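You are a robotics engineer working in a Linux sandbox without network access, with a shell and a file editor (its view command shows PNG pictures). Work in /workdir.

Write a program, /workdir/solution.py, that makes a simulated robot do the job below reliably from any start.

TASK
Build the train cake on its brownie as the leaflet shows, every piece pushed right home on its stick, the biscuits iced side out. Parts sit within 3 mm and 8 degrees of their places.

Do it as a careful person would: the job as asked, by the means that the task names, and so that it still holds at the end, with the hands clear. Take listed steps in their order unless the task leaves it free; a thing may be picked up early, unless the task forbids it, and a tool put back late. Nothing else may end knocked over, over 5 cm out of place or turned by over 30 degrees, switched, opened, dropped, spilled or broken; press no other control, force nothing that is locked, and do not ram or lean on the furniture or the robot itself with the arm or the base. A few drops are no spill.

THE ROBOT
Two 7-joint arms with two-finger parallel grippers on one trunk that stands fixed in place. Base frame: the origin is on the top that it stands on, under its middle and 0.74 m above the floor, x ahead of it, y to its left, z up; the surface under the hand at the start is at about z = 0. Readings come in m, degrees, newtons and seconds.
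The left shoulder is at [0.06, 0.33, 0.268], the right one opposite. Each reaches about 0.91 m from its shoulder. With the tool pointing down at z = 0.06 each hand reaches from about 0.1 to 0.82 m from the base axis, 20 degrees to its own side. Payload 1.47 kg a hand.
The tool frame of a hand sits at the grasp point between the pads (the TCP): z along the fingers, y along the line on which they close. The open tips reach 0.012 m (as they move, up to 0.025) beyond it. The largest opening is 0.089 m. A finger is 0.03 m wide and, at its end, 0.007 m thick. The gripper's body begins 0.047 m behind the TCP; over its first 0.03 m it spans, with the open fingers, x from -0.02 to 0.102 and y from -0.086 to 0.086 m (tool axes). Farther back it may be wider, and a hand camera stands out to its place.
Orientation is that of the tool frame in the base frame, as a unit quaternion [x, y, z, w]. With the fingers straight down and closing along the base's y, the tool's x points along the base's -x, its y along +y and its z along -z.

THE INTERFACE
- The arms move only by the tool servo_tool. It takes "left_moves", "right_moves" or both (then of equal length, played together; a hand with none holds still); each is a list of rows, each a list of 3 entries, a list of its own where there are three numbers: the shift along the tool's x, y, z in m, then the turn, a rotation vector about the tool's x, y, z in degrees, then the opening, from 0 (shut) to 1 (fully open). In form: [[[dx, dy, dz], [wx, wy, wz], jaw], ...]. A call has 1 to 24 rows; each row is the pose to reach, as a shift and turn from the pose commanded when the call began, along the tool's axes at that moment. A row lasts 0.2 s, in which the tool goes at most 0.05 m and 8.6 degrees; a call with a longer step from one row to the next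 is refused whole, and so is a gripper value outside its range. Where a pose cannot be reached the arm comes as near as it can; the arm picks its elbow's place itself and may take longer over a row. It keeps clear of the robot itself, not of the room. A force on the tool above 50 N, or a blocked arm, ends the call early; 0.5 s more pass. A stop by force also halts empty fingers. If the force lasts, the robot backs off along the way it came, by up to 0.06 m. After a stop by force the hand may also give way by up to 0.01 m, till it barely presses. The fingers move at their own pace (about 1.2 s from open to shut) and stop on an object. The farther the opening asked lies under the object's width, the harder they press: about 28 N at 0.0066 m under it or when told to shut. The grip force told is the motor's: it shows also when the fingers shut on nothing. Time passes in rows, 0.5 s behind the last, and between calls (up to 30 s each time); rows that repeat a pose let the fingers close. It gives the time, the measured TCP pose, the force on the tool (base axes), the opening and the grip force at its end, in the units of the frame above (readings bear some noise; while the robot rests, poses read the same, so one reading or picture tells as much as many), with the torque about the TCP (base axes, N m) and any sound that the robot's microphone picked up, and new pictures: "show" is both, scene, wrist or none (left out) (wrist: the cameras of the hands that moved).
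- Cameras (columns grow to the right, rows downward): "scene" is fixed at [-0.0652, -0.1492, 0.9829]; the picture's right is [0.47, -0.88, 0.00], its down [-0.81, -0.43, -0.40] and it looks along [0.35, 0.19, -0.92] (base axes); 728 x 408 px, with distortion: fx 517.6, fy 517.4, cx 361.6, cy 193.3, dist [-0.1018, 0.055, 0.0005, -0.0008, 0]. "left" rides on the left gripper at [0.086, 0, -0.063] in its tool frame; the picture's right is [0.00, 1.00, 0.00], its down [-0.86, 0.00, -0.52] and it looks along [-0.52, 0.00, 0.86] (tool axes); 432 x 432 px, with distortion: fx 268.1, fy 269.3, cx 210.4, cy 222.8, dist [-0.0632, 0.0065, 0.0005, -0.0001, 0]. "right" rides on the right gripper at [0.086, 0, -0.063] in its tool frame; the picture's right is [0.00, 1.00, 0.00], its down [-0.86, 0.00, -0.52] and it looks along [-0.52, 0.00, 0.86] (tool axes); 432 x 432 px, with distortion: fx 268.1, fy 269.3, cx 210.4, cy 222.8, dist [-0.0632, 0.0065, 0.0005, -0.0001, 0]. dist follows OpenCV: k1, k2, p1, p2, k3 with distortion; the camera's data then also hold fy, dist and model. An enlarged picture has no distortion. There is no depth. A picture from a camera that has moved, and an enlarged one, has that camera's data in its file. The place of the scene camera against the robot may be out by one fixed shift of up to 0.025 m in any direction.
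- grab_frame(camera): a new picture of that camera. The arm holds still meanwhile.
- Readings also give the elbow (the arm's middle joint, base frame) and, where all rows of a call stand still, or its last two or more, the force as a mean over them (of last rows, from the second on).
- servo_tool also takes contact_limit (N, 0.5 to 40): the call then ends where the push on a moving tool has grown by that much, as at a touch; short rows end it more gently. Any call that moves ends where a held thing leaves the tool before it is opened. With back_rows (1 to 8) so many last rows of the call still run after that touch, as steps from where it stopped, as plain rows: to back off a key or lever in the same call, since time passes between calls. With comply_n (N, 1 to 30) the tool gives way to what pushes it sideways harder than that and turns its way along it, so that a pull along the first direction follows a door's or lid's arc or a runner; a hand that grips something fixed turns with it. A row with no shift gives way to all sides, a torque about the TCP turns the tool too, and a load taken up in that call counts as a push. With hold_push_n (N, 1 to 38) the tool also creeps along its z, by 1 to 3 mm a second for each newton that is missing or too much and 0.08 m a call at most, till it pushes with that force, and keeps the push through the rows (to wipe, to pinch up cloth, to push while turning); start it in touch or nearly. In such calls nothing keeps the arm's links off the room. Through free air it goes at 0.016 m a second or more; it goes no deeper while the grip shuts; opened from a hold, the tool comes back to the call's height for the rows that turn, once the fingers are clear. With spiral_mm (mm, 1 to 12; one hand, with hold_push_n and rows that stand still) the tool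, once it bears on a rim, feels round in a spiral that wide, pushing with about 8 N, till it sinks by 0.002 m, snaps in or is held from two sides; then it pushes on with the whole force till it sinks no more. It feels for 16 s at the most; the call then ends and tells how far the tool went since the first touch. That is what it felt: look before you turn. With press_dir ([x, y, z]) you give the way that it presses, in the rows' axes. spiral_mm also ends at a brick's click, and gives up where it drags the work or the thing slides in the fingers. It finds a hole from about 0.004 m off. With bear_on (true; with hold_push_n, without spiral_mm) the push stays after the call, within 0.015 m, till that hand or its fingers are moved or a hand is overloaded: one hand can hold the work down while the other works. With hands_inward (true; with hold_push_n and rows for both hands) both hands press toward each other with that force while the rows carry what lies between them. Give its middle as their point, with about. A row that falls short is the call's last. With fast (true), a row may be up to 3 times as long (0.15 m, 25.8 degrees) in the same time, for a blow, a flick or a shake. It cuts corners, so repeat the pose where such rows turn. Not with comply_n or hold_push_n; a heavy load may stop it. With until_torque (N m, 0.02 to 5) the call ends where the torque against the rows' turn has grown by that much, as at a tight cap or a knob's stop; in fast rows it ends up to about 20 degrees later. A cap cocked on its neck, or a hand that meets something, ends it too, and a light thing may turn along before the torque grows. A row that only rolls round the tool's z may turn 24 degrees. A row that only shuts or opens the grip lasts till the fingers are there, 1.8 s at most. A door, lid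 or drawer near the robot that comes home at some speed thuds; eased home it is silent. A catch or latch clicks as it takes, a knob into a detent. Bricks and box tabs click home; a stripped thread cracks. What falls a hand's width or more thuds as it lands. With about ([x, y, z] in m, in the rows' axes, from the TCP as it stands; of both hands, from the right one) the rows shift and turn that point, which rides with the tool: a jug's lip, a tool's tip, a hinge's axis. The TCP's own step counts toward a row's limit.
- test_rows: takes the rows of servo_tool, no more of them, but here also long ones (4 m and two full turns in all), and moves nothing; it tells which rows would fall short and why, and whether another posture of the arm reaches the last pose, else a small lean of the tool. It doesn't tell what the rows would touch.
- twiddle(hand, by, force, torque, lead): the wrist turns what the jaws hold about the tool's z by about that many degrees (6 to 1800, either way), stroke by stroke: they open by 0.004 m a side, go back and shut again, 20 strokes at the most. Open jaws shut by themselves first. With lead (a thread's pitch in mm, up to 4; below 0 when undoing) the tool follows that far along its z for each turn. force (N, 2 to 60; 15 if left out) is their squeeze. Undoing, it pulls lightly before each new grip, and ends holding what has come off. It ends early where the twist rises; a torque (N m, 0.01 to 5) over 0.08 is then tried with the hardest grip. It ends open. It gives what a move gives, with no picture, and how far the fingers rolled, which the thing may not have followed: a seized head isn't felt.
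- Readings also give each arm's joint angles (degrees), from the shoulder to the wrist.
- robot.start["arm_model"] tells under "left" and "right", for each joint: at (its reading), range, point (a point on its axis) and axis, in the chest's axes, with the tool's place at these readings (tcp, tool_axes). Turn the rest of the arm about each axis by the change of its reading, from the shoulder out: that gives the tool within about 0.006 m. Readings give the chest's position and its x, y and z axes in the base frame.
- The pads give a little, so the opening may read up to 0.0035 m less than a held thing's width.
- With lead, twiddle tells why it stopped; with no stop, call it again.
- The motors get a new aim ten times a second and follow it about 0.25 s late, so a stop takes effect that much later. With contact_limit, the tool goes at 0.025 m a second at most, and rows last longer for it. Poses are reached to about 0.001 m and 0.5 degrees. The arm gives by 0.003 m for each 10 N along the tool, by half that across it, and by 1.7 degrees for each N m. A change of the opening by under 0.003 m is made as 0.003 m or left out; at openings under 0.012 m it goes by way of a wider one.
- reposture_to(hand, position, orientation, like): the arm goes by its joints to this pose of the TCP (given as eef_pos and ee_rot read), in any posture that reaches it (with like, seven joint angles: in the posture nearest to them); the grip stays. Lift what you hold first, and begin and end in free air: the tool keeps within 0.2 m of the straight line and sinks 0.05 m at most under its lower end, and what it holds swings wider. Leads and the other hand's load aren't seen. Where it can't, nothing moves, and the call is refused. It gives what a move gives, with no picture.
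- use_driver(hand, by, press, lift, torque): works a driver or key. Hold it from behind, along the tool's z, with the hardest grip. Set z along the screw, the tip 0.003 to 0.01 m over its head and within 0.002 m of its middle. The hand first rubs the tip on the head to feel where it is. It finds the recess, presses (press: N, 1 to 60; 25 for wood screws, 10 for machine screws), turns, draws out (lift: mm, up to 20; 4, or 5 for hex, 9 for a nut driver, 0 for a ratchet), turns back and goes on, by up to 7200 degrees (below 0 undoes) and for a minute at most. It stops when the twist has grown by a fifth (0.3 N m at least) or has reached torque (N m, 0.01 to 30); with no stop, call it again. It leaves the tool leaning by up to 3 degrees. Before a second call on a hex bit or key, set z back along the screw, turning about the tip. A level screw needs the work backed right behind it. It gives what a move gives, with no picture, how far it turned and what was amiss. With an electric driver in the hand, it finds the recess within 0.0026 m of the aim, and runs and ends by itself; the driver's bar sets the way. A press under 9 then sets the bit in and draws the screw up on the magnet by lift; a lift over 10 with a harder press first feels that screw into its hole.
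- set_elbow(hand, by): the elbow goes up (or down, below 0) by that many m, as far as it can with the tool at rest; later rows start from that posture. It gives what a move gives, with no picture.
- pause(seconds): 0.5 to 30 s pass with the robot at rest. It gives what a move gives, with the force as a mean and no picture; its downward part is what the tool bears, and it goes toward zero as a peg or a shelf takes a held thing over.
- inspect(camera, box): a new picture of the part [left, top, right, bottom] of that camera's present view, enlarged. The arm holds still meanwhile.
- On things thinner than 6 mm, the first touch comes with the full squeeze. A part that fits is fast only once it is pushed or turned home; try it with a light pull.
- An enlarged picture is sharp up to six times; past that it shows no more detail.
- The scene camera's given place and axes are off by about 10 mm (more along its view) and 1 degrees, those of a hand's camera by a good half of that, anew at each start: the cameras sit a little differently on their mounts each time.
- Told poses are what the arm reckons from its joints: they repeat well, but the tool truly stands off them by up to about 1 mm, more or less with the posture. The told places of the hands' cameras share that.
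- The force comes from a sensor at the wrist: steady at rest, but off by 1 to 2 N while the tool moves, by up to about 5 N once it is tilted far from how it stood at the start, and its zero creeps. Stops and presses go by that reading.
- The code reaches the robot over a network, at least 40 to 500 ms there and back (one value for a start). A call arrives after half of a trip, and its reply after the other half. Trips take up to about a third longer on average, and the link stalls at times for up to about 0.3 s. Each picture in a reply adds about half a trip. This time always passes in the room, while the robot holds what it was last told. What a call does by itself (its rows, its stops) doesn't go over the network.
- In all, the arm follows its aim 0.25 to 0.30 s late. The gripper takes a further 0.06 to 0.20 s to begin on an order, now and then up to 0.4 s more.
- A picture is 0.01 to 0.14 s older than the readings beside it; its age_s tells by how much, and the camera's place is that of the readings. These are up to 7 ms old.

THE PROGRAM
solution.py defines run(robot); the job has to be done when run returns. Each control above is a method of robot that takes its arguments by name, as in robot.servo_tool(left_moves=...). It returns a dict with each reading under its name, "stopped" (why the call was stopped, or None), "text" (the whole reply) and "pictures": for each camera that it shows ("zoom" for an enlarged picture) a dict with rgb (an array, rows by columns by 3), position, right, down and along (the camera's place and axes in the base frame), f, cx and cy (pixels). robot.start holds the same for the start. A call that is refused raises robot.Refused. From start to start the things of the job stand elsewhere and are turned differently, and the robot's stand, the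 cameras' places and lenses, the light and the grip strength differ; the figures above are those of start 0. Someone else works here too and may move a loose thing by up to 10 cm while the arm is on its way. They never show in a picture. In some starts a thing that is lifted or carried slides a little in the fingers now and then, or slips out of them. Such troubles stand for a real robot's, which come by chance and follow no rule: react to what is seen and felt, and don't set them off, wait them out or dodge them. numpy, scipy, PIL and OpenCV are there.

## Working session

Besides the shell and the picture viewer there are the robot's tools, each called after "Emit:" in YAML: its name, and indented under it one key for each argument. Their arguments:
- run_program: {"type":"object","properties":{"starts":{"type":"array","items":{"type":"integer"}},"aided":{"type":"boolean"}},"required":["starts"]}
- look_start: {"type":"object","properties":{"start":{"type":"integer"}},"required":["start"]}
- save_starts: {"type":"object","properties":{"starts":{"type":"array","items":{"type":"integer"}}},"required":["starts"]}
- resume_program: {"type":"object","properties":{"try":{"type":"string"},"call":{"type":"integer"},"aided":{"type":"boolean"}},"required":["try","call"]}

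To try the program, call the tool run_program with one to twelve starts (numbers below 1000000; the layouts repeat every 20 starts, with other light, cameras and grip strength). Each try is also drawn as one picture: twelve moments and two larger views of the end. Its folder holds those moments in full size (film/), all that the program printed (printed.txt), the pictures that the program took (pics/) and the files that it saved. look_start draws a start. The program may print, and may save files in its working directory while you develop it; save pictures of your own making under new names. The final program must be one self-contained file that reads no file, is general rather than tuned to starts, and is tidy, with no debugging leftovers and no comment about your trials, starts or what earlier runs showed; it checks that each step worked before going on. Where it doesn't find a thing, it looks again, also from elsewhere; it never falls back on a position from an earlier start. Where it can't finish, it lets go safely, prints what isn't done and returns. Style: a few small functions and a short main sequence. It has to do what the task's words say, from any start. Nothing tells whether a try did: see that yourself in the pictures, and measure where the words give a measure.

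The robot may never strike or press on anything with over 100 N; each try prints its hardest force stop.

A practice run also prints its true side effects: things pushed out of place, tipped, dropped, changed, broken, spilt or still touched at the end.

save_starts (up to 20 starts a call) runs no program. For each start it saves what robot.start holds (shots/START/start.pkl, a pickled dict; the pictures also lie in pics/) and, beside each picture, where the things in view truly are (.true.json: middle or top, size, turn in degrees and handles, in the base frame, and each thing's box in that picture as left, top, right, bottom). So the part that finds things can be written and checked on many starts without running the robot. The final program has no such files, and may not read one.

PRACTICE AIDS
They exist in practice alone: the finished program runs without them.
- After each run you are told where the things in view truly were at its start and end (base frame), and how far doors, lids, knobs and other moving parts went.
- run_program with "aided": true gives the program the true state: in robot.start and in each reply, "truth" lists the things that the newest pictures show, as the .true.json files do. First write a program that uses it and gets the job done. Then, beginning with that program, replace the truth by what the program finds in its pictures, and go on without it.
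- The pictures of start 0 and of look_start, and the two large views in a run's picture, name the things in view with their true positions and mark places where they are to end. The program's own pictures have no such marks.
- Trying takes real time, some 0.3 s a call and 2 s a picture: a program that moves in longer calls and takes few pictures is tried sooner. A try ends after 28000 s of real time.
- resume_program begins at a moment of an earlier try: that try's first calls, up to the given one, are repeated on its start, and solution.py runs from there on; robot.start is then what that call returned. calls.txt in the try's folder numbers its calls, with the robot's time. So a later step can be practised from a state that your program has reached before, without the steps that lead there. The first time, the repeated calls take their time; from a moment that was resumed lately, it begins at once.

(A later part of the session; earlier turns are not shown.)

```bash
cd /workdir && ls && wc -l src/*.py && cat src/b_things.py src/c_vision.py
```

```text
__pycache__
build.sh
ch.pkl
ch2.pkl
debug.py
dev.py
dev_collect.py
dg.py
ed.py
eyes.pkl
geo.py
ih.py
ih2.py
ihl.py
lib0.py
lib1.py
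lib2.py
m.py
m2.py
m3.py
m4.py
m5.py
measure.py
mont.py
parts0.py
pics
rp.py
runs
shots
solution.py
src
st.py
start0
t1.py
t10.py
t11.py
t12.py
t13.py
t14.py
t15.py
t16.py
t17.py
t18.py
t19.py
t2.py
t20.py
t21.py
t22.py
t23.py
t24.py
t25.py
t26.py
t3.py
t3s.py
t4.py
t5.py
t6.py
t7.py
t8.py
t9.py
v
x1.py
x2.py
x20.py
x3.py
x4.py
x5.py
x6.py
x_funnel.py
x_stuck.py
xbuild.sh
xlib.py
  165 src/a_geometry.py
  286 src/b_things.py
  294 src/c_vision.py
  167 src/d_arm.py
  213 src/e_scene.py
  128 src/f_plan.py
  382 src/g_job.py
 1635 total
# ---------------------------------------------------------------- what the things look like

def add_stick(shape, foot, axis, length, paint='white'):
    shape.lathe(foot, axis, [(0, 3), (length - 4.2, 3), (length, 1.2)], paint, [2])


def add_spot(shape, middle, axis, radius, paint='dark', height=0.05):
    shape.lathe(middle, axis, [(0, radius), (height, radius)], paint, [1])


def chassis_shape():
    """The brownie on its blue track; x points to the train's front, the origin lies on the table."""
    s = Shape(3)
    s.box([-119.2, -74.5, 0], [119.2, 74.5, 12], 'blue')
    for x in range(-105, 106, 30):
        s.box([x - 5, -66, 11.8], [x + 5, 66, 12.4], 'tan')
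    s.box([-92.7, -32.9, 25], [84.6, 32.9, 55.6], 'brown')
    for side in (1, -1):
        for x, z in ((47, 36.4), (-57, 42.4)):
            s.lathe([x, side * 32.9, z], side * EY, [(0, 6.8), (4.8, 6.8)], 'white', [0, 1])
            add_stick(s, [x, side * 37.7, z], side * EY, 16.3)
        add_stick(s, [84.6, side * 21, 38.1], EX, 19.4)
        add_stick(s, [-60, side * 16, 55.6], EZ, 81.4)
        add_stick(s, [25 + side * 27, 0, 55.6], EZ, 22.4)
    return s


def disc_shape(radius, half, paint, icing=None):
    """A biscuit or ring sweet; z points out of the iced side."""
    s = Shape(2)
    profile = [(-half, radius - 1.2), (1.2 - half, radius), (half - 1.2, radius), (half, radius - 1.2)]
    s.lathe([0, 0, 0], EZ, profile, paint, range(4))
    add_spot(s, [0, 0, -half], -EZ, 4.2, 'hole')
    if icing:
        add_spot(s, [0, 0, half], EZ, radius - (3.5 if icing == 'red' else 3), icing, 0.7)
        add_spot(s, [0, 0, half + 0.7], EZ, 4.55, 'hole')
    else:
        add_spot(s, [0, 0, half], EZ, 4.2, 'hole')
    return s


def boiler_shape():
    s = Shape(2.5)
    s.lathe([0, 0, 0], EX, [(-52, 27), (52, 27)], 'green', [0, 1])
    for x in (-46, 0, 46):
        s.lathe([x, 0, 0], EX, [(-2.1, 27.6), (2.1, 27.6)], 'yellow', [0, 1])
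    for end in (1, -1):
        add_spot(s, [end * 52, 0, 0], end * EX, 22.4, 'tan', 0.3)
        add_spot(s, [end * 27, 0, 26.7], EZ, 3.35, height=0.35)
    add_stick(s, [52, 0, 2], EX, 16)
    return s


def cab_shape():
    s = Shape(2.5)
    s.box([-25.55, -27.75, 0], [25.55, 27.75, 67.6], 'red')
    for side in (1, -1):
        add_spot(s, [0, side * 16, 67.6], EZ, 3.7)
        for inset, proud, paint in ((0, 1, 'yellow'), (1.9, 1.05, 'glass')):
            s.box([side * 25.55, inset - 18.8, 39.5 + inset], [side * (25.55 + proud), 18.8 - inset, 62.6 - inset], paint)
            s.box([inset - 16.9, side * 27.75, 36 + inset], [16.9 - inset, side * (27.75 + proud), 59 - inset], paint)
    return s


def roof_shape():
    s = Shape(2)
    s.box([-27.6, -34.7, 0], [27.6, 34.7, 9.2], 'brown')
    s.lathe([0, 0, 9.2], EZ, [(0, 6.4), (10.8, 6.4), (12.8, 4.9)], 'yellow', [0, 2])
    for side in (1, -1):
        add_spot(s, [0, side * 16, 9.2], EZ, 4)
        s.box([side * 21 - 1, -31, 9.2], [side * 21 + 1, 31, 10.2], 'white')
    return s


def gumdrop_shape():
    s = Shape(1.2, smooth=True)
    s.lathe([0, 0, 0], EZ, [(0, 11.5), (11, 11.5), (18, 8), (20.2, 1.4)], 'orange', range(4))
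    add_stick(s, [0, 0, 0], -EZ, 20, 'pale')
    return s


def funnel_shape():
    s = Shape(1.5)
    s.lathe([0, 0, 0], EZ, [(0, 9), (18, 9), (34, 16)], 'tan', [0])
    s.lathe([0, 0, 0], EZ, [(34, 16.1), (40.2, 16.1)], 'brown', [0, 1])
    s.cones.append((EZ * 40.2 * MM, EZ, 7 * MM, 12 * MM, 10 * MM, 'white'))
    add_stick(s, [0, 0, 0], -EZ, 20, 'pale')
    return s


def board_shape(side):
    """A cake board with its holders and its block; x points away from the robot."""
    s = Shape(4)
    s.box([-115, -125, 0], [115, 125, 8], 'white')
    for x, y in [(-80, -85 * side), (-80, 0)] + [(-5, -80)] * (side < 0):
        s.box([x - 11, y - 22, 8], [x + 11, y + 22, 16], 'tan')
        s.box([x - 9, y - 10, 16], [x + 9, y + 10, 25], 'tan')
    s.box([-91, 80 * side - 11, 8], [-69, 80 * side + 11, 25], 'tan')
    s.box([59, 85 * side - 16, 8], [91, 85 * side + 16, 32], 'tan')
    add_spot(s, [75, 85 * side, 32], EZ, 3.4)
    return s


def plan_view_shape():
    """The leaflet's picture of the cake from above; x runs up the page from the middle of its foot."""
    s = Shape(3)
    s.box([14, -180, 0], [83, -70, 0.2], 'blue')
    s.box([35, -138, 0], [62, -88, 0.4], 'green')
    s.box([33, -166, 0], [64, -141, 0.4], 'brown')
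    return s


def leaflet_shape():
    s = plan_view_shape()
    s.box([0, -210, -3], [305, 210, 0], 'white')
    return s


def stand_shape():
    """The robot's columns and its camera pole, with the room that it keeps round them."""
    s = Shape(50)
    for x, y, radius, height in ((60, 330, 65, 300), (60, -330, 65, 300), (-25, 0, 35, 900)):
        s.lathe([x, y, 0], EZ, [(0, radius), (height, radius)], 'dark')
    return s


def finger_reach(opening):
    """How far (mm) the fingertips stand beyond the TCP; they swing on a parallelogram."""
    return np.sqrt(58 ** 2 - (opening / 2 - 7) ** 2) - 33


def hand_boxes(opening):
    """The gripper in the tool frame (mm): two corners and the spacing of test points for each box."""
    half, tip = opening / 2, finger_reach(opening)
    finger = [([-15, half, tip - 9], [15, half + 7, tip], 3.5), ([-15, half, tip - 43], [15, half + 14, tip - 9], 5),
              ([-11, half, tip - 56], [11, half + 28, tip - 43], 8), ([-11, 0, -85], [11, min(half + 50, 87), tip - 56], 10)]
    mirrored = [(np.multiply(a, [1, -1, 1]), np.multiply(b, [1, -1, 1]), step) for a, b, step in finger]
    return finger + mirrored + [([-24, -52, -70], [32, 52, -45], 10), ([-45, -52, -150], [37, 52, -70], 18),
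                                ([-57, -25, -120], [-30, 25, -80], 14), ([32, -18, -110], [112, 18, -46], 10),
                                ([-40, -40, -270], [40, 40, -150], 30), ([-60, -60, -320], [60, 60, -270], 40)]


def hand_shape(opening):
    s = Shape(50)
    for a, b, _ in hand_boxes(opening / MM)[:9]:
        s.box(a, b, 'dark')
    return s


@functools.lru_cache
def hand_points(opening):
    """Points all over the hand, and how far each must keep from a thing to stand for its patch."""
    points, margins = [], []
    for a, b, step in hand_boxes(opening / MM):
        grid = np.stack(np.meshgrid(*[np.linspace(p, q, int(abs(p - q) / step) + 2) for p, q in zip(a, b)]), -1)
        skin = np.ones(grid.shape[:3], bool)
        skin[1:-1, 1:-1, 1:-1] = False
        points.append(grid[skin] * MM)
        margins.append(np.full(skin.sum(), 0.3 * step * MM))
    return np.concatenate(points), np.concatenate(margins)


class Thing:
    """A shape at a place."""

    def __init__(self, shape, T, kind=None):
        self.shape, self.T, self.kind = shape, T, kind

    def at(self, T):
        return Thing(self.shape, T, self.kind)

    @property
    def centre(self):
        return apply(self.T, self.shape.centre)

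    @property
    def heart(self):
        return apply(self.T, self.kind.heart)

    @property
    def points(self):
        return apply(self.T, self.shape.outline(EZ + EX)[0])

    def overlaps(self, others):
        return any(other.distance(self.heart[None])[0] < 3 * MM for other in others)

    def cast(self, eye, rays):
        back = inv(self.T)
        return self.shape.cast(apply(back, eye), rays @ back[:3, :3].T)

    def distance(self, points):
        return self.shape.distance(apply(inv(self.T), points))


def grasps(middle, closing, approach, width, leans, offsets, depths, cost=0):
    """Ways to hold a thing at a point (mm): the tool's pose on it, its width there, and how awkward that is.

    The hand leans about the closing line; the point lies an offset beside the pads' middle, a depth from their tips.
    """
    axes = pose(np.array(middle) * MM, np.array([np.cross(closing, approach), closing, approach]).T)
    return [Grasp(axes @ turn(EY, lean) @ turn(EZ, side) @ shift(offset, 0, depth - finger_reach(width)), width * MM,
                  cost + (offset / 10) ** 4 + 0.7 * depths.index(depth))
            for lean, side, offset, depth in itertools.product(leans, (0, 180), offsets, depths)]


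def steepness(T):
    """How much from above (up to 1) the hand's camera sees a piece, given the tool's pose on that."""
    return unit(apply(T, CAMERA))[2]


def showing_stick(holds):
    """Those grasps in which the hand's camera sees a piece's stick; the more from the side, the better."""
    slopes = [steepness(grasp.T) for grasp in holds]
    return [grasp._replace(cost=grasp.cost + 20 * max(0, slope - 0.45)) for grasp, slope in zip(holds, slopes) if slope < 0.8]


def sparing(point, holds):
    """Those grasps in which the pads keep off a point (mm) of the thing."""
    places = [apply(inv(grasp.T), np.array(point) * MM) / MM for grasp in holds]
    return [grasp for grasp, (x, _, z) in zip(holds, places) if abs(x) > 15 or z > finger_reach(grasp.width / MM)]


Grasp = collections.namedtuple('Grasp', 'T width cost')
FIRM, SPONGY = (4.5,), (3.4, 6.6, 9.8)


class Kind:
    """A sort of thing: its shape and telling paint, the ways it may rest, as (turn, height in mm), and be held.

    flip turns it into a pose that looks much the same; twin, into one that is just as good. The fingers shut on it
    in steps, by the squeezes (mm), till they hold it.
    """

    def __init__(self, name, shape, paint, rests, holds=(), flip=None, twin=None, squeezes=FIRM):
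        self.name, self.shape, self.paint, self.grasps = name, shape, paint, holds
        self.squeezes, self.soft = squeezes, squeezes is not FIRM
        self.rests = [shift(0, 0, height) @ T for T, height in rests]
        self.flips, self.twins = [[LEVEL] + [T] * (T is not None) for T in (flip, twin)]
        self.round = not shape.boxes and all(axis[2] for _, axis, *_ in shape.cones)
        self.pegged = self.round and self.soft
        self.heart = shape.centre + self.pegged * 10 * MM * EZ

    def alike(self, T, step=15):
        """All poses that are as good as T; round things are spun from where their y lies level."""
        level = np.degrees(np.arctan2(T[2, 1], T[2, 0]))
        spins = [turn(EZ, level + spin) for spin in range(0, 360, step)] if self.round else [LEVEL]
        return [T @ spin @ twin for spin in spins for twin in self.twins]


LEVEL, UPENDED, REVERSED, CROSSWISE = np.eye(4), turn(EX, 180), turn(EZ, 180), turn(EZ, 90)
OFFSETS = (0, 5, -5, 9, -9)


def disc_kind(name, radius, half, paint, icing, holder):
    rests = [(turn(EY, 90), holder), (LEVEL, half + 4), (UPENDED, half + 4), (turn(EY, 90), radius + 4)]
    holds = grasps([0, 0, 0], EY, EX, 2 * radius - 1.4, range(-75, 76, 15), (0, 7, -7, 9.5, -9.5, 12, -12), (11, 7, 4))
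    holds += grasps([0, 0, 0], EY, EX, 2 * radius - 1.4, (30, 45, -30, -45), (12.8, -12.8), [2.2], 2)
    return Kind(name, disc_shape(radius, half, paint, icing), paint, rests, holds,
                **{'flip' if icing else 'twin': UPENDED})


CHASSIS = Kind('brownie', chassis_shape(), 'blue', [(LEVEL, 0)], flip=REVERSED)
LEAFLET = Kind('leaflet', plan_view_shape(), 'blue', [(turn(EY, -60), 0)])
LARGE = disc_kind('large wheel', 27.9, 5, 'tan', 'red', 43)
SMALL = disc_kind('small wheel', 21.9, 5, 'tan', 'red', 37)
RING = disc_kind('ring sweet', 11, 6.5, 'pink', None, 35)
BISCUIT = disc_kind('chocolate biscuit', 24.85, 4.5, 'brown', 'yellow', 40)
BOILER = Kind('boiler', boiler_shape(), 'green', [(LEVEL, 30)], flip=REVERSED, squeezes=SPONGY, holds=[
    grasp for x in (0, 12, -12, 24, -24) for roll in (0, 15, -15, 30, -30)
    for grasp in grasps([x, 0, 0], turn(EX, roll)[:3, 1], -turn(EX, roll)[:3, 2], 54, range(-30, 31, 15), [0], (11, 6),
                        (x / 16) ** 2)])
CAB = Kind('cab', cab_shape(), 'red', [(LEVEL, 6)], flip=CROSSWISE, twin=REVERSED, squeezes=SPONGY,
           holds=grasps([0, 0, 67.6], EX, -EZ, 52, (0, 15, -15, 30, -30), (0, 8, -8), (13.5, 11)))
ROOF = Kind('roof', roof_shape(), 'brown', [(LEVEL, 6)], flip=CROSSWISE, twin=REVERSED, holds=[
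    grasp for closing, width in ((EY, 69.2), (EX, 55))
    for grasp in grasps([0, 0, 9.2], closing, -EZ, width, (0, 10, -10), (0, 9, -9), (6.5, 4.5))])
GUMDROP = Kind('gumdrop', gumdrop_shape(), 'orange', [(turn(EY, 93), 15), (LEVEL, 28), (UPENDED, 23)],
               showing_stick(grasps([0, 0, 7], EY, -EZ, 23, (0, 22, 34, *range(45, 151, 15)), OFFSETS, (8, 5, 3))),
               flip=shift(0, 0, 18) @ UPENDED, squeezes=(4,))
FUNNEL = Kind('funnel', funnel_shape(), 'tan', [(turn(EY, 78), 13), (turn(EY, 105), 28), (UPENDED, 44), (LEVEL, 32)],
              showing_stick(grasps([0, 0, 37], EY, -EZ, 31.5, range(0, 121, 15), OFFSETS, (10, 6))
                            + sparing([0, 0, 17], grasps([0, 0, 6], EY, -EZ, 18, range(60, 151, 15), OFFSETS, (7, 4), 3))),
              squeezes=(3,))
PLAINEST_FIRST = [BOILER, CAB, LARGE, ROOF, FUNNEL, BISCUIT, SMALL, GUMDROP, RING]


# ---------------------------------------------------------------- seeing

# Hue, its half width, and the ranges of saturation and value.
PAINTS = {'white': (0, 190, -1, 0.1, 0.28, 9), 'dark': (0, 190, -1, 9, -1, 0.33), 'hole': (0, 190, -1, 9, -1, 0.33),
          'brown': (355, 33, 0.045, 9, -1, 0.68), 'blue': (215, 14, 0.14, 9, 0.1, 9), 'tan': (33, 7.5, 0.11, 9, 0.07, 9),
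          'green': (128, 28, 0.14, 9, 0.08, 9), 'yellow': (54, 16, 0.12, 9, 0.2, 9), 'red': (0, 11, 0.17, 9, 0.15, 9),
          'pink': (338, 22, 0.06, 0.38, 0.42, 9), 'orange': (22, 6.5, 0.16, 9, 0.35, 9),
          'glass': (205, 25, 0.04, 0.45, 0.25, 9), 'pale': (0, 190, -1, 0.4, -1, 9)}


def hues(tones):
    return cv2.cvtColor(np.maximum((tones / 16) ** 2 - 6, 0.5) / 255, cv2.COLOR_RGB2HSV)


def has_paint(hsv, paint):
    """How well colours agree with a paint, from 0 to 1."""
    hue, width, s0, s1, v0, v1 = PAINTS[paint]
    h, s, v = np.moveaxis(hsv, -1, 0)
    margins = [(width - abs((h - hue + 180) % 360 - 180)) / (2 + width / 4),
               (s - s0) * 16, (s1 - s) * 12, (v - v0) * 10, (v1 - v) * 10]
    return np.prod([np.clip(margin + 0.5, 0, 1) for margin in margins], axis=0)


def white_balance(picture):
    """Channel gains that make the commonest colour, that of the table and the boards, grey."""
    rgb = cv2.blur(picture['rgb'][:280], (5, 5)).reshape(-1, 3).astype(float) + 1
    shares = (rgb / rgb.mean(1, keepdims=True))[(rgb.mean(1) > 70) & (rgb.max(1) < 245)]
    return 1 / np.median(shares, axis=0)


def camera_pose(picture):
    axes = np.array([picture['right'], picture['down'], picture['along']]).T
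    return pose(picture['position'], Rotation.from_matrix(axes).as_matrix())


def sample(image, uv):
    rows = uv.reshape(len(uv), -1, 2).astype(np.float32)
    found = cv2.remap(image, rows, None, cv2.INTER_LINEAR, borderMode=cv2.BORDER_REPLICATE)
    return found.reshape(uv.shape[:-1] + image.shape[2:])


class View:
    """A picture of a hand camera, freed of distortion and colour cast, with the hand that stands in it."""

    def __init__(self, picture, eye, balance, hand):
        rgb, self.f, self.middle = picture['rgb'], picture['f'], np.array([picture['cx'], picture['cy']]) - 0.5
        if 'dist' in picture:
            K = np.array([[self.f, 0, self.middle[0]], [0, self.f, self.middle[1]], [0, 0, 1]])
            told = K + np.diag([0, picture['fy'] - self.f, 0])
            rgb = cv2.undistort(rgb, told, np.array(picture['dist']), None, K)
        self.tone = cv2.GaussianBlur(np.sqrt(rgb * balance + 6, dtype=np.float32) * 16, (0, 0), 0.7)
        self.told, self.hand, self.masks = camera_pose(picture), hand, {}
        self.T = self.told @ eye

    @property
    def eye(self):
        return self.T[:3, 3]

    def project(self, points):
        seen = apply(inv(self.T), points)
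        return self.middle + self.f * seen[..., :2] / np.maximum(seen[..., 2:], MM)

    def painted(self, paint, uv):
        """How well the picture agrees with a paint at these pixels, from 0 to 1."""
        if paint not in self.masks:
            self.masks[paint] = (255 * has_paint(hues(self.tone), paint)).astype(np.uint8)
        return sample(self.masks[paint], uv) / 255

    def frames(self, uv):
        return ((uv > 4) & (uv < np.array(self.tone.shape[1::-1]) - 5)).all(-1)

    def shows(self, points, others):
        """Which points lie in the picture, hidden neither by the hand nor by the other things."""
        shown = self.frames(self.project(points))
        for thing in [*self.hand, *others]:
            rays, toward = points - self.eye, thing.centre - self.eye
            near = shown & (toward @ toward - (unit(rays) @ toward) ** 2 < thing.shape.radius ** 2)
            if near.any():
                shown[near] = thing.cast(self.eye, rays[near])[0] > 0.995
        return shown


def visible_edges(thing, view, others):
    """The thing's edge points that a view shows, their directions, and the paints on either side."""
    points, tangents = thing.shape.outline(apply(inv(thing.T), view.eye))
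    points, tangents = apply(thing.T, points), tangents @ thing.T[:3, :3].T
    sideways = np.cross(unit(points - view.eye), tangents)
    keep = view.shows(points, others) & (np.linalg.norm(sideways, axis=1) > 0.3)
    points, tangents, sideways = points[keep], tangents[keep], unit(sideways[keep]) * 0.4 * MM
    (near, left), (far, right) = [thing.cast(view.eye, unit(points + s - view.eye)) for s in (-sideways, sideways)]
    keep = np.maximum(near, far) > np.linalg.norm(points - view.eye, axis=1) - 1.2 * MM
    keep &= (left != right) | (not thing.shape.smooth)
    return points[keep], tangents[keep], left[keep], right[keep]


def match_edges(view, points, tangents, left, right, reach):
    """Looks across each edge point for the step between its paints. Gives directions, offsets (px) and weights."""
    uv = view.project(points)
    along = unit(view.project(points + 1e-4 * tangents) - uv)
    normal = along[:, ::-1] * [-1, 1]
    span = max(2, reach * view.f / np.median(np.linalg.norm(points - view.eye, axis=1)))
    steps = np.arange(-int(2 * span) - 6, int(2 * span) + 7) / 2
    lines = uv[:, None] + steps[:, None] * normal[:, None]
    tones = sum(sample(view.tone, lines + k * along[:, None]) for k in (-1.5, 0, 1.5)) / 3
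    hsv, agree = hues(tones), np.zeros((len(uv), len(steps) - 8))
    for paint in {*left, *right} - {''}:
        i = (left == paint) | (right == paint)
        mask, on_left, on_right = has_paint(hsv[i], paint), (left[i] == paint)[:, None], (right[i] == paint)[:, None]
        before, after = mask[:, :-8], mask[:, 8:]
        agree[i] += (1 * on_left - on_right) * (before - after) + 0.3 * before * after * (on_left & on_right | (paint == 'pale'))
    agree = np.clip(agree, -0.12, 1) + 0.15
    slope = np.linalg.norm(tones[:, 4:-2] - tones[:, 2:-4], axis=2)
    a, b, c, steps = slope[:, :-2], slope[:, 1:-1], slope[:, 2:], steps[4:-4]
    merit = np.minimum(b, 25) * agree * ((b >= a) & (b > c)) * np.exp(-0.6 * (steps / span) ** 2)
    best = np.arange(len(uv)), merit.argmax(1)
    offset = steps[best[1]] + 0.25 * (a - c)[best] / np.minimum((a - 2 * b + c)[best], -1e-6)
    weight = np.clip((b[best] - 2) / 8, 0, 1) * (merit[best] > 0) * agree[best]
    return normal, np.where(weight > 0, offset, 0), weight


def edge_misses(thing, view, others, reach):
    """For each edge point: how it moves with the thing and with the camera, its miss (m), weight and agreement."""
    points, *edges = visible_edges(thing, view, others)
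    if len(points) < 5:
        return np.zeros((0, 15))
    normal, offset, weight = match_edges(view, points, *edges, reach)
    seen = apply(inv(view.T), points)
    miss = offset * seen[:, 2] / view.f
    push = np.c_[normal, -(normal * seen[:, :2]).sum(1) / seen[:, 2]]
    outward = push @ view.T[:3, :3].T
    agrees = (weight > 0.1) & ((abs(miss) < 0.6 * MM) | (abs(offset) < 0.7))
    return np.c_[outward, np.cross(points - thing.T[:3, 3], outward), -push, -np.cross(seen, push), miss, weight, agrees]


def fit(thing, views, others, doubt, reaches, axes=np.eye(3), calibrate=False):
    """Moves a thing till its edges lie on those in the views. Gives it and the share of edges that agree.

    doubt holds how far it may be off, in mm along and degrees about the axes; reaches, how far (mm) each round
    looks. With calibrate, the camera's place on its hand is fitted too, and the views are moved with it.
    """
    both, prior, T = np.kron(np.eye(2), axes), np.diag([1e3 if calibrate else 1e16] * 12), thing.T
    prior[:6, :6] = both @ np.diag((doubt * np.repeat([MM, np.pi / 180], 3)) ** -2.0) @ both.T
    for reach in np.array(reaches) * MM:
        table = np.vstack([np.zeros((0, 15))] + [edge_misses(thing.at(T), view, others, reach) for view in views])
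        J, (miss, weight, agrees), x = table[:, :12], table[:, 12:].T, np.zeros(12)
        pull = prior @ np.r_[(thing.T - T)[:3, 3], rotvec(thing.T[:3, :3] @ inv(T[:3, :3])), np.zeros(6)]
        for width in np.array([1.5, 0.8, 0.5, 0.4, 0.4]) * reach:
            trust = weight / (1 + ((miss - J @ x) / width) ** 2) ** 2 / max(0.5 * MM, reach / 3) ** 2
            x = np.linalg.solve(prior + J.T @ (J * trust[:, None]), pull + J.T @ (trust * miss))
        T = pose(T[:3, 3] + x[:3], Rotation.from_rotvec(x[3:6]).as_matrix() @ T[:3, :3])
        for view in views * calibrate:
            view.T = view.T @ pose(x[6:9], Rotation.from_rotvec(x[9:]).as_matrix())
    return thing.at(T), agrees.sum() / max(len(agrees), min(len(thing.points) / 4, 100))


def fan(view, thing, n):
    """A square of n by n rays from the camera that covers a thing."""
    grid, (u, v) = np.linspace(-1.15, 1.15, n) * thing.shape.radius, across(unit(thing.centre - view.eye))
    return (thing.centre - view.eye + grid[:, None, None] * u + grid[:, None] * v).reshape(-1, 3)


def right_way_round(thing, views, others):
    """How much better the colours suit a thing than the same thing flipped, where the two differ; from -1 to 1."""
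    rival, votes = thing.at(thing.T @ thing.kind.flips[-1]), [0] * 8
    for view in views:
        rays = fan(view, thing, 120)
        (depth, paints), (_, rivals) = thing.cast(view.eye, rays), rival.cast(view.eye, rays)
        differ = np.flatnonzero((paints != rivals) & (paints != '') & (rivals != ''))
        points = view.eye + rays[differ] * depth[differ, None]
        shown = view.shows(points, others)
        for pair in set(zip(paints[differ][shown], rivals[differ][shown])):
            uv = view.project(points[shown & (paints[differ] == pair[0]) & (rivals[differ] == pair[1])])
            votes.extend(view.painted(pair[0], uv) - view.painted(pair[1], uv))
    return np.mean(votes)


def likeness(thing, views, others, shifts=np.zeros((1, 3))):
    """How well the views' colours agree with the thing, from -1 to 1, for each shift of it."""
    n = 26 if len(shifts) > 1 else 64
    sums = np.zeros((4, len(shifts)))
    for view in views:
        rays = fan(view, thing, n)
        depth, paints = thing.cast(view.eye, rays)
        on = paints != ''
        near = cv2.dilate(on.reshape(n, n).astype(np.uint8), np.ones((n // 7 | 1,) * 2)).ravel() > 0
        points = view.eye + rays * np.where(on, depth, 1)[:, None]
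        shown = near & view.shows(points, others)
        moved = view.project(thing.centre + shifts) - view.project(thing.centre)
        for paint in set(paints[shown]) - {'hole'}:
            uv = view.project(points[shown & (paints == paint)]) + moved[:, None]
            weight = view.frames(uv) * (np.mean(paints[on] == paint) ** -0.35 if paint else 1) / n ** 2
            row = 0 if paint else 2
            sums[row] += (weight * view.painted(paint or thing.kind.paint, uv)).sum(1)
            sums[row + 1] += weight.sum(1)
    return sums[0] / (sums[1] + 0.06) - 0.7 * sums[2] / (sums[3] + 0.01)


def refine(guess, views, others):
    """Fits a resting thing from a rough guess, both ways round. Gives the better and its merit, from 0 to 1."""
    reaches = np.clip(0.45 * min(guess.shape.high - guess.shape.low) / MM, 4, 12) * np.array([1, 1, 0.7, 0.5, 0.3])
    reaches = np.r_[reaches, 1.2, 0.7]
    finds = [fit(guess.at(guess.T @ flip), views, others, (8, 8, 3, 4, 4, 15), reaches) for flip in guess.kind.flips]
    finds = [(thing, np.sqrt(quality * max(0, likeness(thing, views, others)[0]))) for thing, quality in finds]
    finds.sort(key=lambda find: -find[1])
    if len(views) < 5 and finds[0][1] > .3: note('      flips', *[f[1] for f in finds], right_way_round(finds[0][0], views, others))
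    close = len(finds) > 1 and finds[1][1] > 0.8 * finds[0][1]
    return finds[1 if close and right_way_round(finds[0][0], views, others) < 0 else 0]


def seeds(kind, rest, views, others, middle, span):
    """The places, within span of the middle, where the views agree best on the kind's paint."""
    centre = apply(rest, kind.heart)
    step = kind.shape.radius / 6
    x, y = np.meshgrid(*[np.arange(m - s, m + s, step) for m, s in zip(middle, span)])
    points = np.c_[x.ravel(), y.ravel(), np.full(x.size, centre[2])]
    painted, seen = np.zeros((2, x.size))
    for view in views:
        uv = view.project(points.reshape(x.shape + (3,)))
        shown = view.shows(points, [])
        painted, seen = painted + shown * view.painted(kind.paint, uv).ravel(), seen + shown
    share = painted / (seen + 0.7)
    for thing in others:
        share[share > 0.1] *= thing.distance(points[share > 0.1]) > 3 * MM
    share = cv2.GaussianBlur(share.reshape(x.shape), (0, 0), 2.2)
    peaks = np.flatnonzero((share == cv2.dilate(share, np.ones((7, 7)))) & (share > 0.08))
    return points[peaks[np.argsort(-share.flat[peaks])[:8]]]


def facing(views, point, count):
    """The views that show a point best."""
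    framing = [view for view in views if view.shows(point[None], [])[0]]
    return sorted(framing, key=lambda view: np.linalg.norm(view.eye - point))[:count]


def likeliest(guess, views, yaws, step):
    """The turn and shift of a guess that suits the views' colours best, and its likeness."""
    shifts, tries = np.array(list(itertools.product(range(-4, 5), range(-4, 5), [0]))) * step, []
    for yaw in yaws:
        turned = guess.at(pose(guess.heart) @ turn(EZ, yaw) @ pose(-guess.heart) @ guess.T)
        likes = likeness(turned, views, [], shifts)
        tries.append((turned.at(pose(shifts[likes.argmax()]) @ turned.T), likes.max()))
    return max(tries, key=lambda guess: guess[1])


def search(kind, views, others, middle=(0.38, 0), span=(0.28, 0.58), enough=0.53):
    """Looks for a kind of thing in its ways of resting, till a find has enough merit. Gives the best and its merit.

    A later, less usual way of resting has to suit the views clearly better than an earlier one.
    """
    best = None, 0
    for rest in kind.rests:
        rival = 1.12 * best[1]
        guesses, yaws = [], range(0, 360, 360 if kind.round and abs(rest[2, 2]) > 0.99 else 20)
        for seed in seeds(kind, rest, views, others, middle, span):
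            guess, near = Thing(kind.shape, pose(seed - apply(rest, kind.heart)) @ rest, kind), facing(views, seed, 5)
            guess, _ = likeliest(guess, near, yaws, kind.shape.radius / 7)
            guesses.append(likeliest(guess, near, (-10, -5, 0, 5, 10), kind.shape.radius / 25))
        guesses = [guess for guess, like in sorted(guesses, key=lambda guess: -guess[1])
                   if like > 0.2 and not guess.overlaps(others)]
        for guess in guesses[:4]:
            thing, merit = refine(guess, facing(views, guess.centre, 8), others)
            merit *= np.interp(abs(thing.heart - guess.heart)[2] / MM, (6, 14), (1, 0.7))
            if merit > max(best[1], rival) and not thing.overlaps(others):
                best = thing, merit
        if best[1] > enough:
            break
    return best


def search_brownie(views, others):
    """Looks for the brownie by the outline of its blue track. Gives the best find and its merit."""
    corner, step, finds = np.array([0.05, -0.5, 0.012]), 2 * MM, [(None, 0)]
    points = corner + step * np.stack(np.meshgrid(range(300), range(500), [0]), -1)[:, :, 0]
    for view in views:
        uv = view.project(points)
        blue = (view.painted('blue', uv) * view.frames(uv) > 0.5).astype(np.uint8)
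        blue = cv2.morphologyEx(blue, cv2.MORPH_CLOSE, np.ones((9, 9)))
        for contour in cv2.findContours(blue, cv2.RETR_EXTERNAL, cv2.CHAIN_APPROX_SIMPLE)[0]:
            middle, sides, angle = cv2.minAreaRect(contour)
            if abs(np.sort(sides) * step - (0.149, 0.238)).max() < 0.03:
                T = pose(np.r_[corner[:2] + np.array(middle) * step, 0]) @ turn(EZ, angle + 90 * np.argmax(sides))
                finds.append(refine(Thing(CHASSIS.shape, T, CHASSIS), views, others))
    return max(finds, key=lambda find: find[1])


def find_board(wheel, views, others):
    """The board in whose holder a large wheel stands."""
    x, y, _ = -wheel.T[:3, 2]
    T = pose(wheel.T[:3, 3] * [1, 1, 0]) @ turn(EZ, np.degrees(np.arctan2(y, x))) @ shift(80, 0, 0)
    views = facing(views, T[:3, 3], 8)
    finds = [fit(Thing(board_shape(side), T), views, others, (5, 5, 1, 0.3, 0.3, 4), (8, 6, 4, 3, 2, 1)) for side in (1, -1)]
    return max(finds, key=lambda find: find[1])
```

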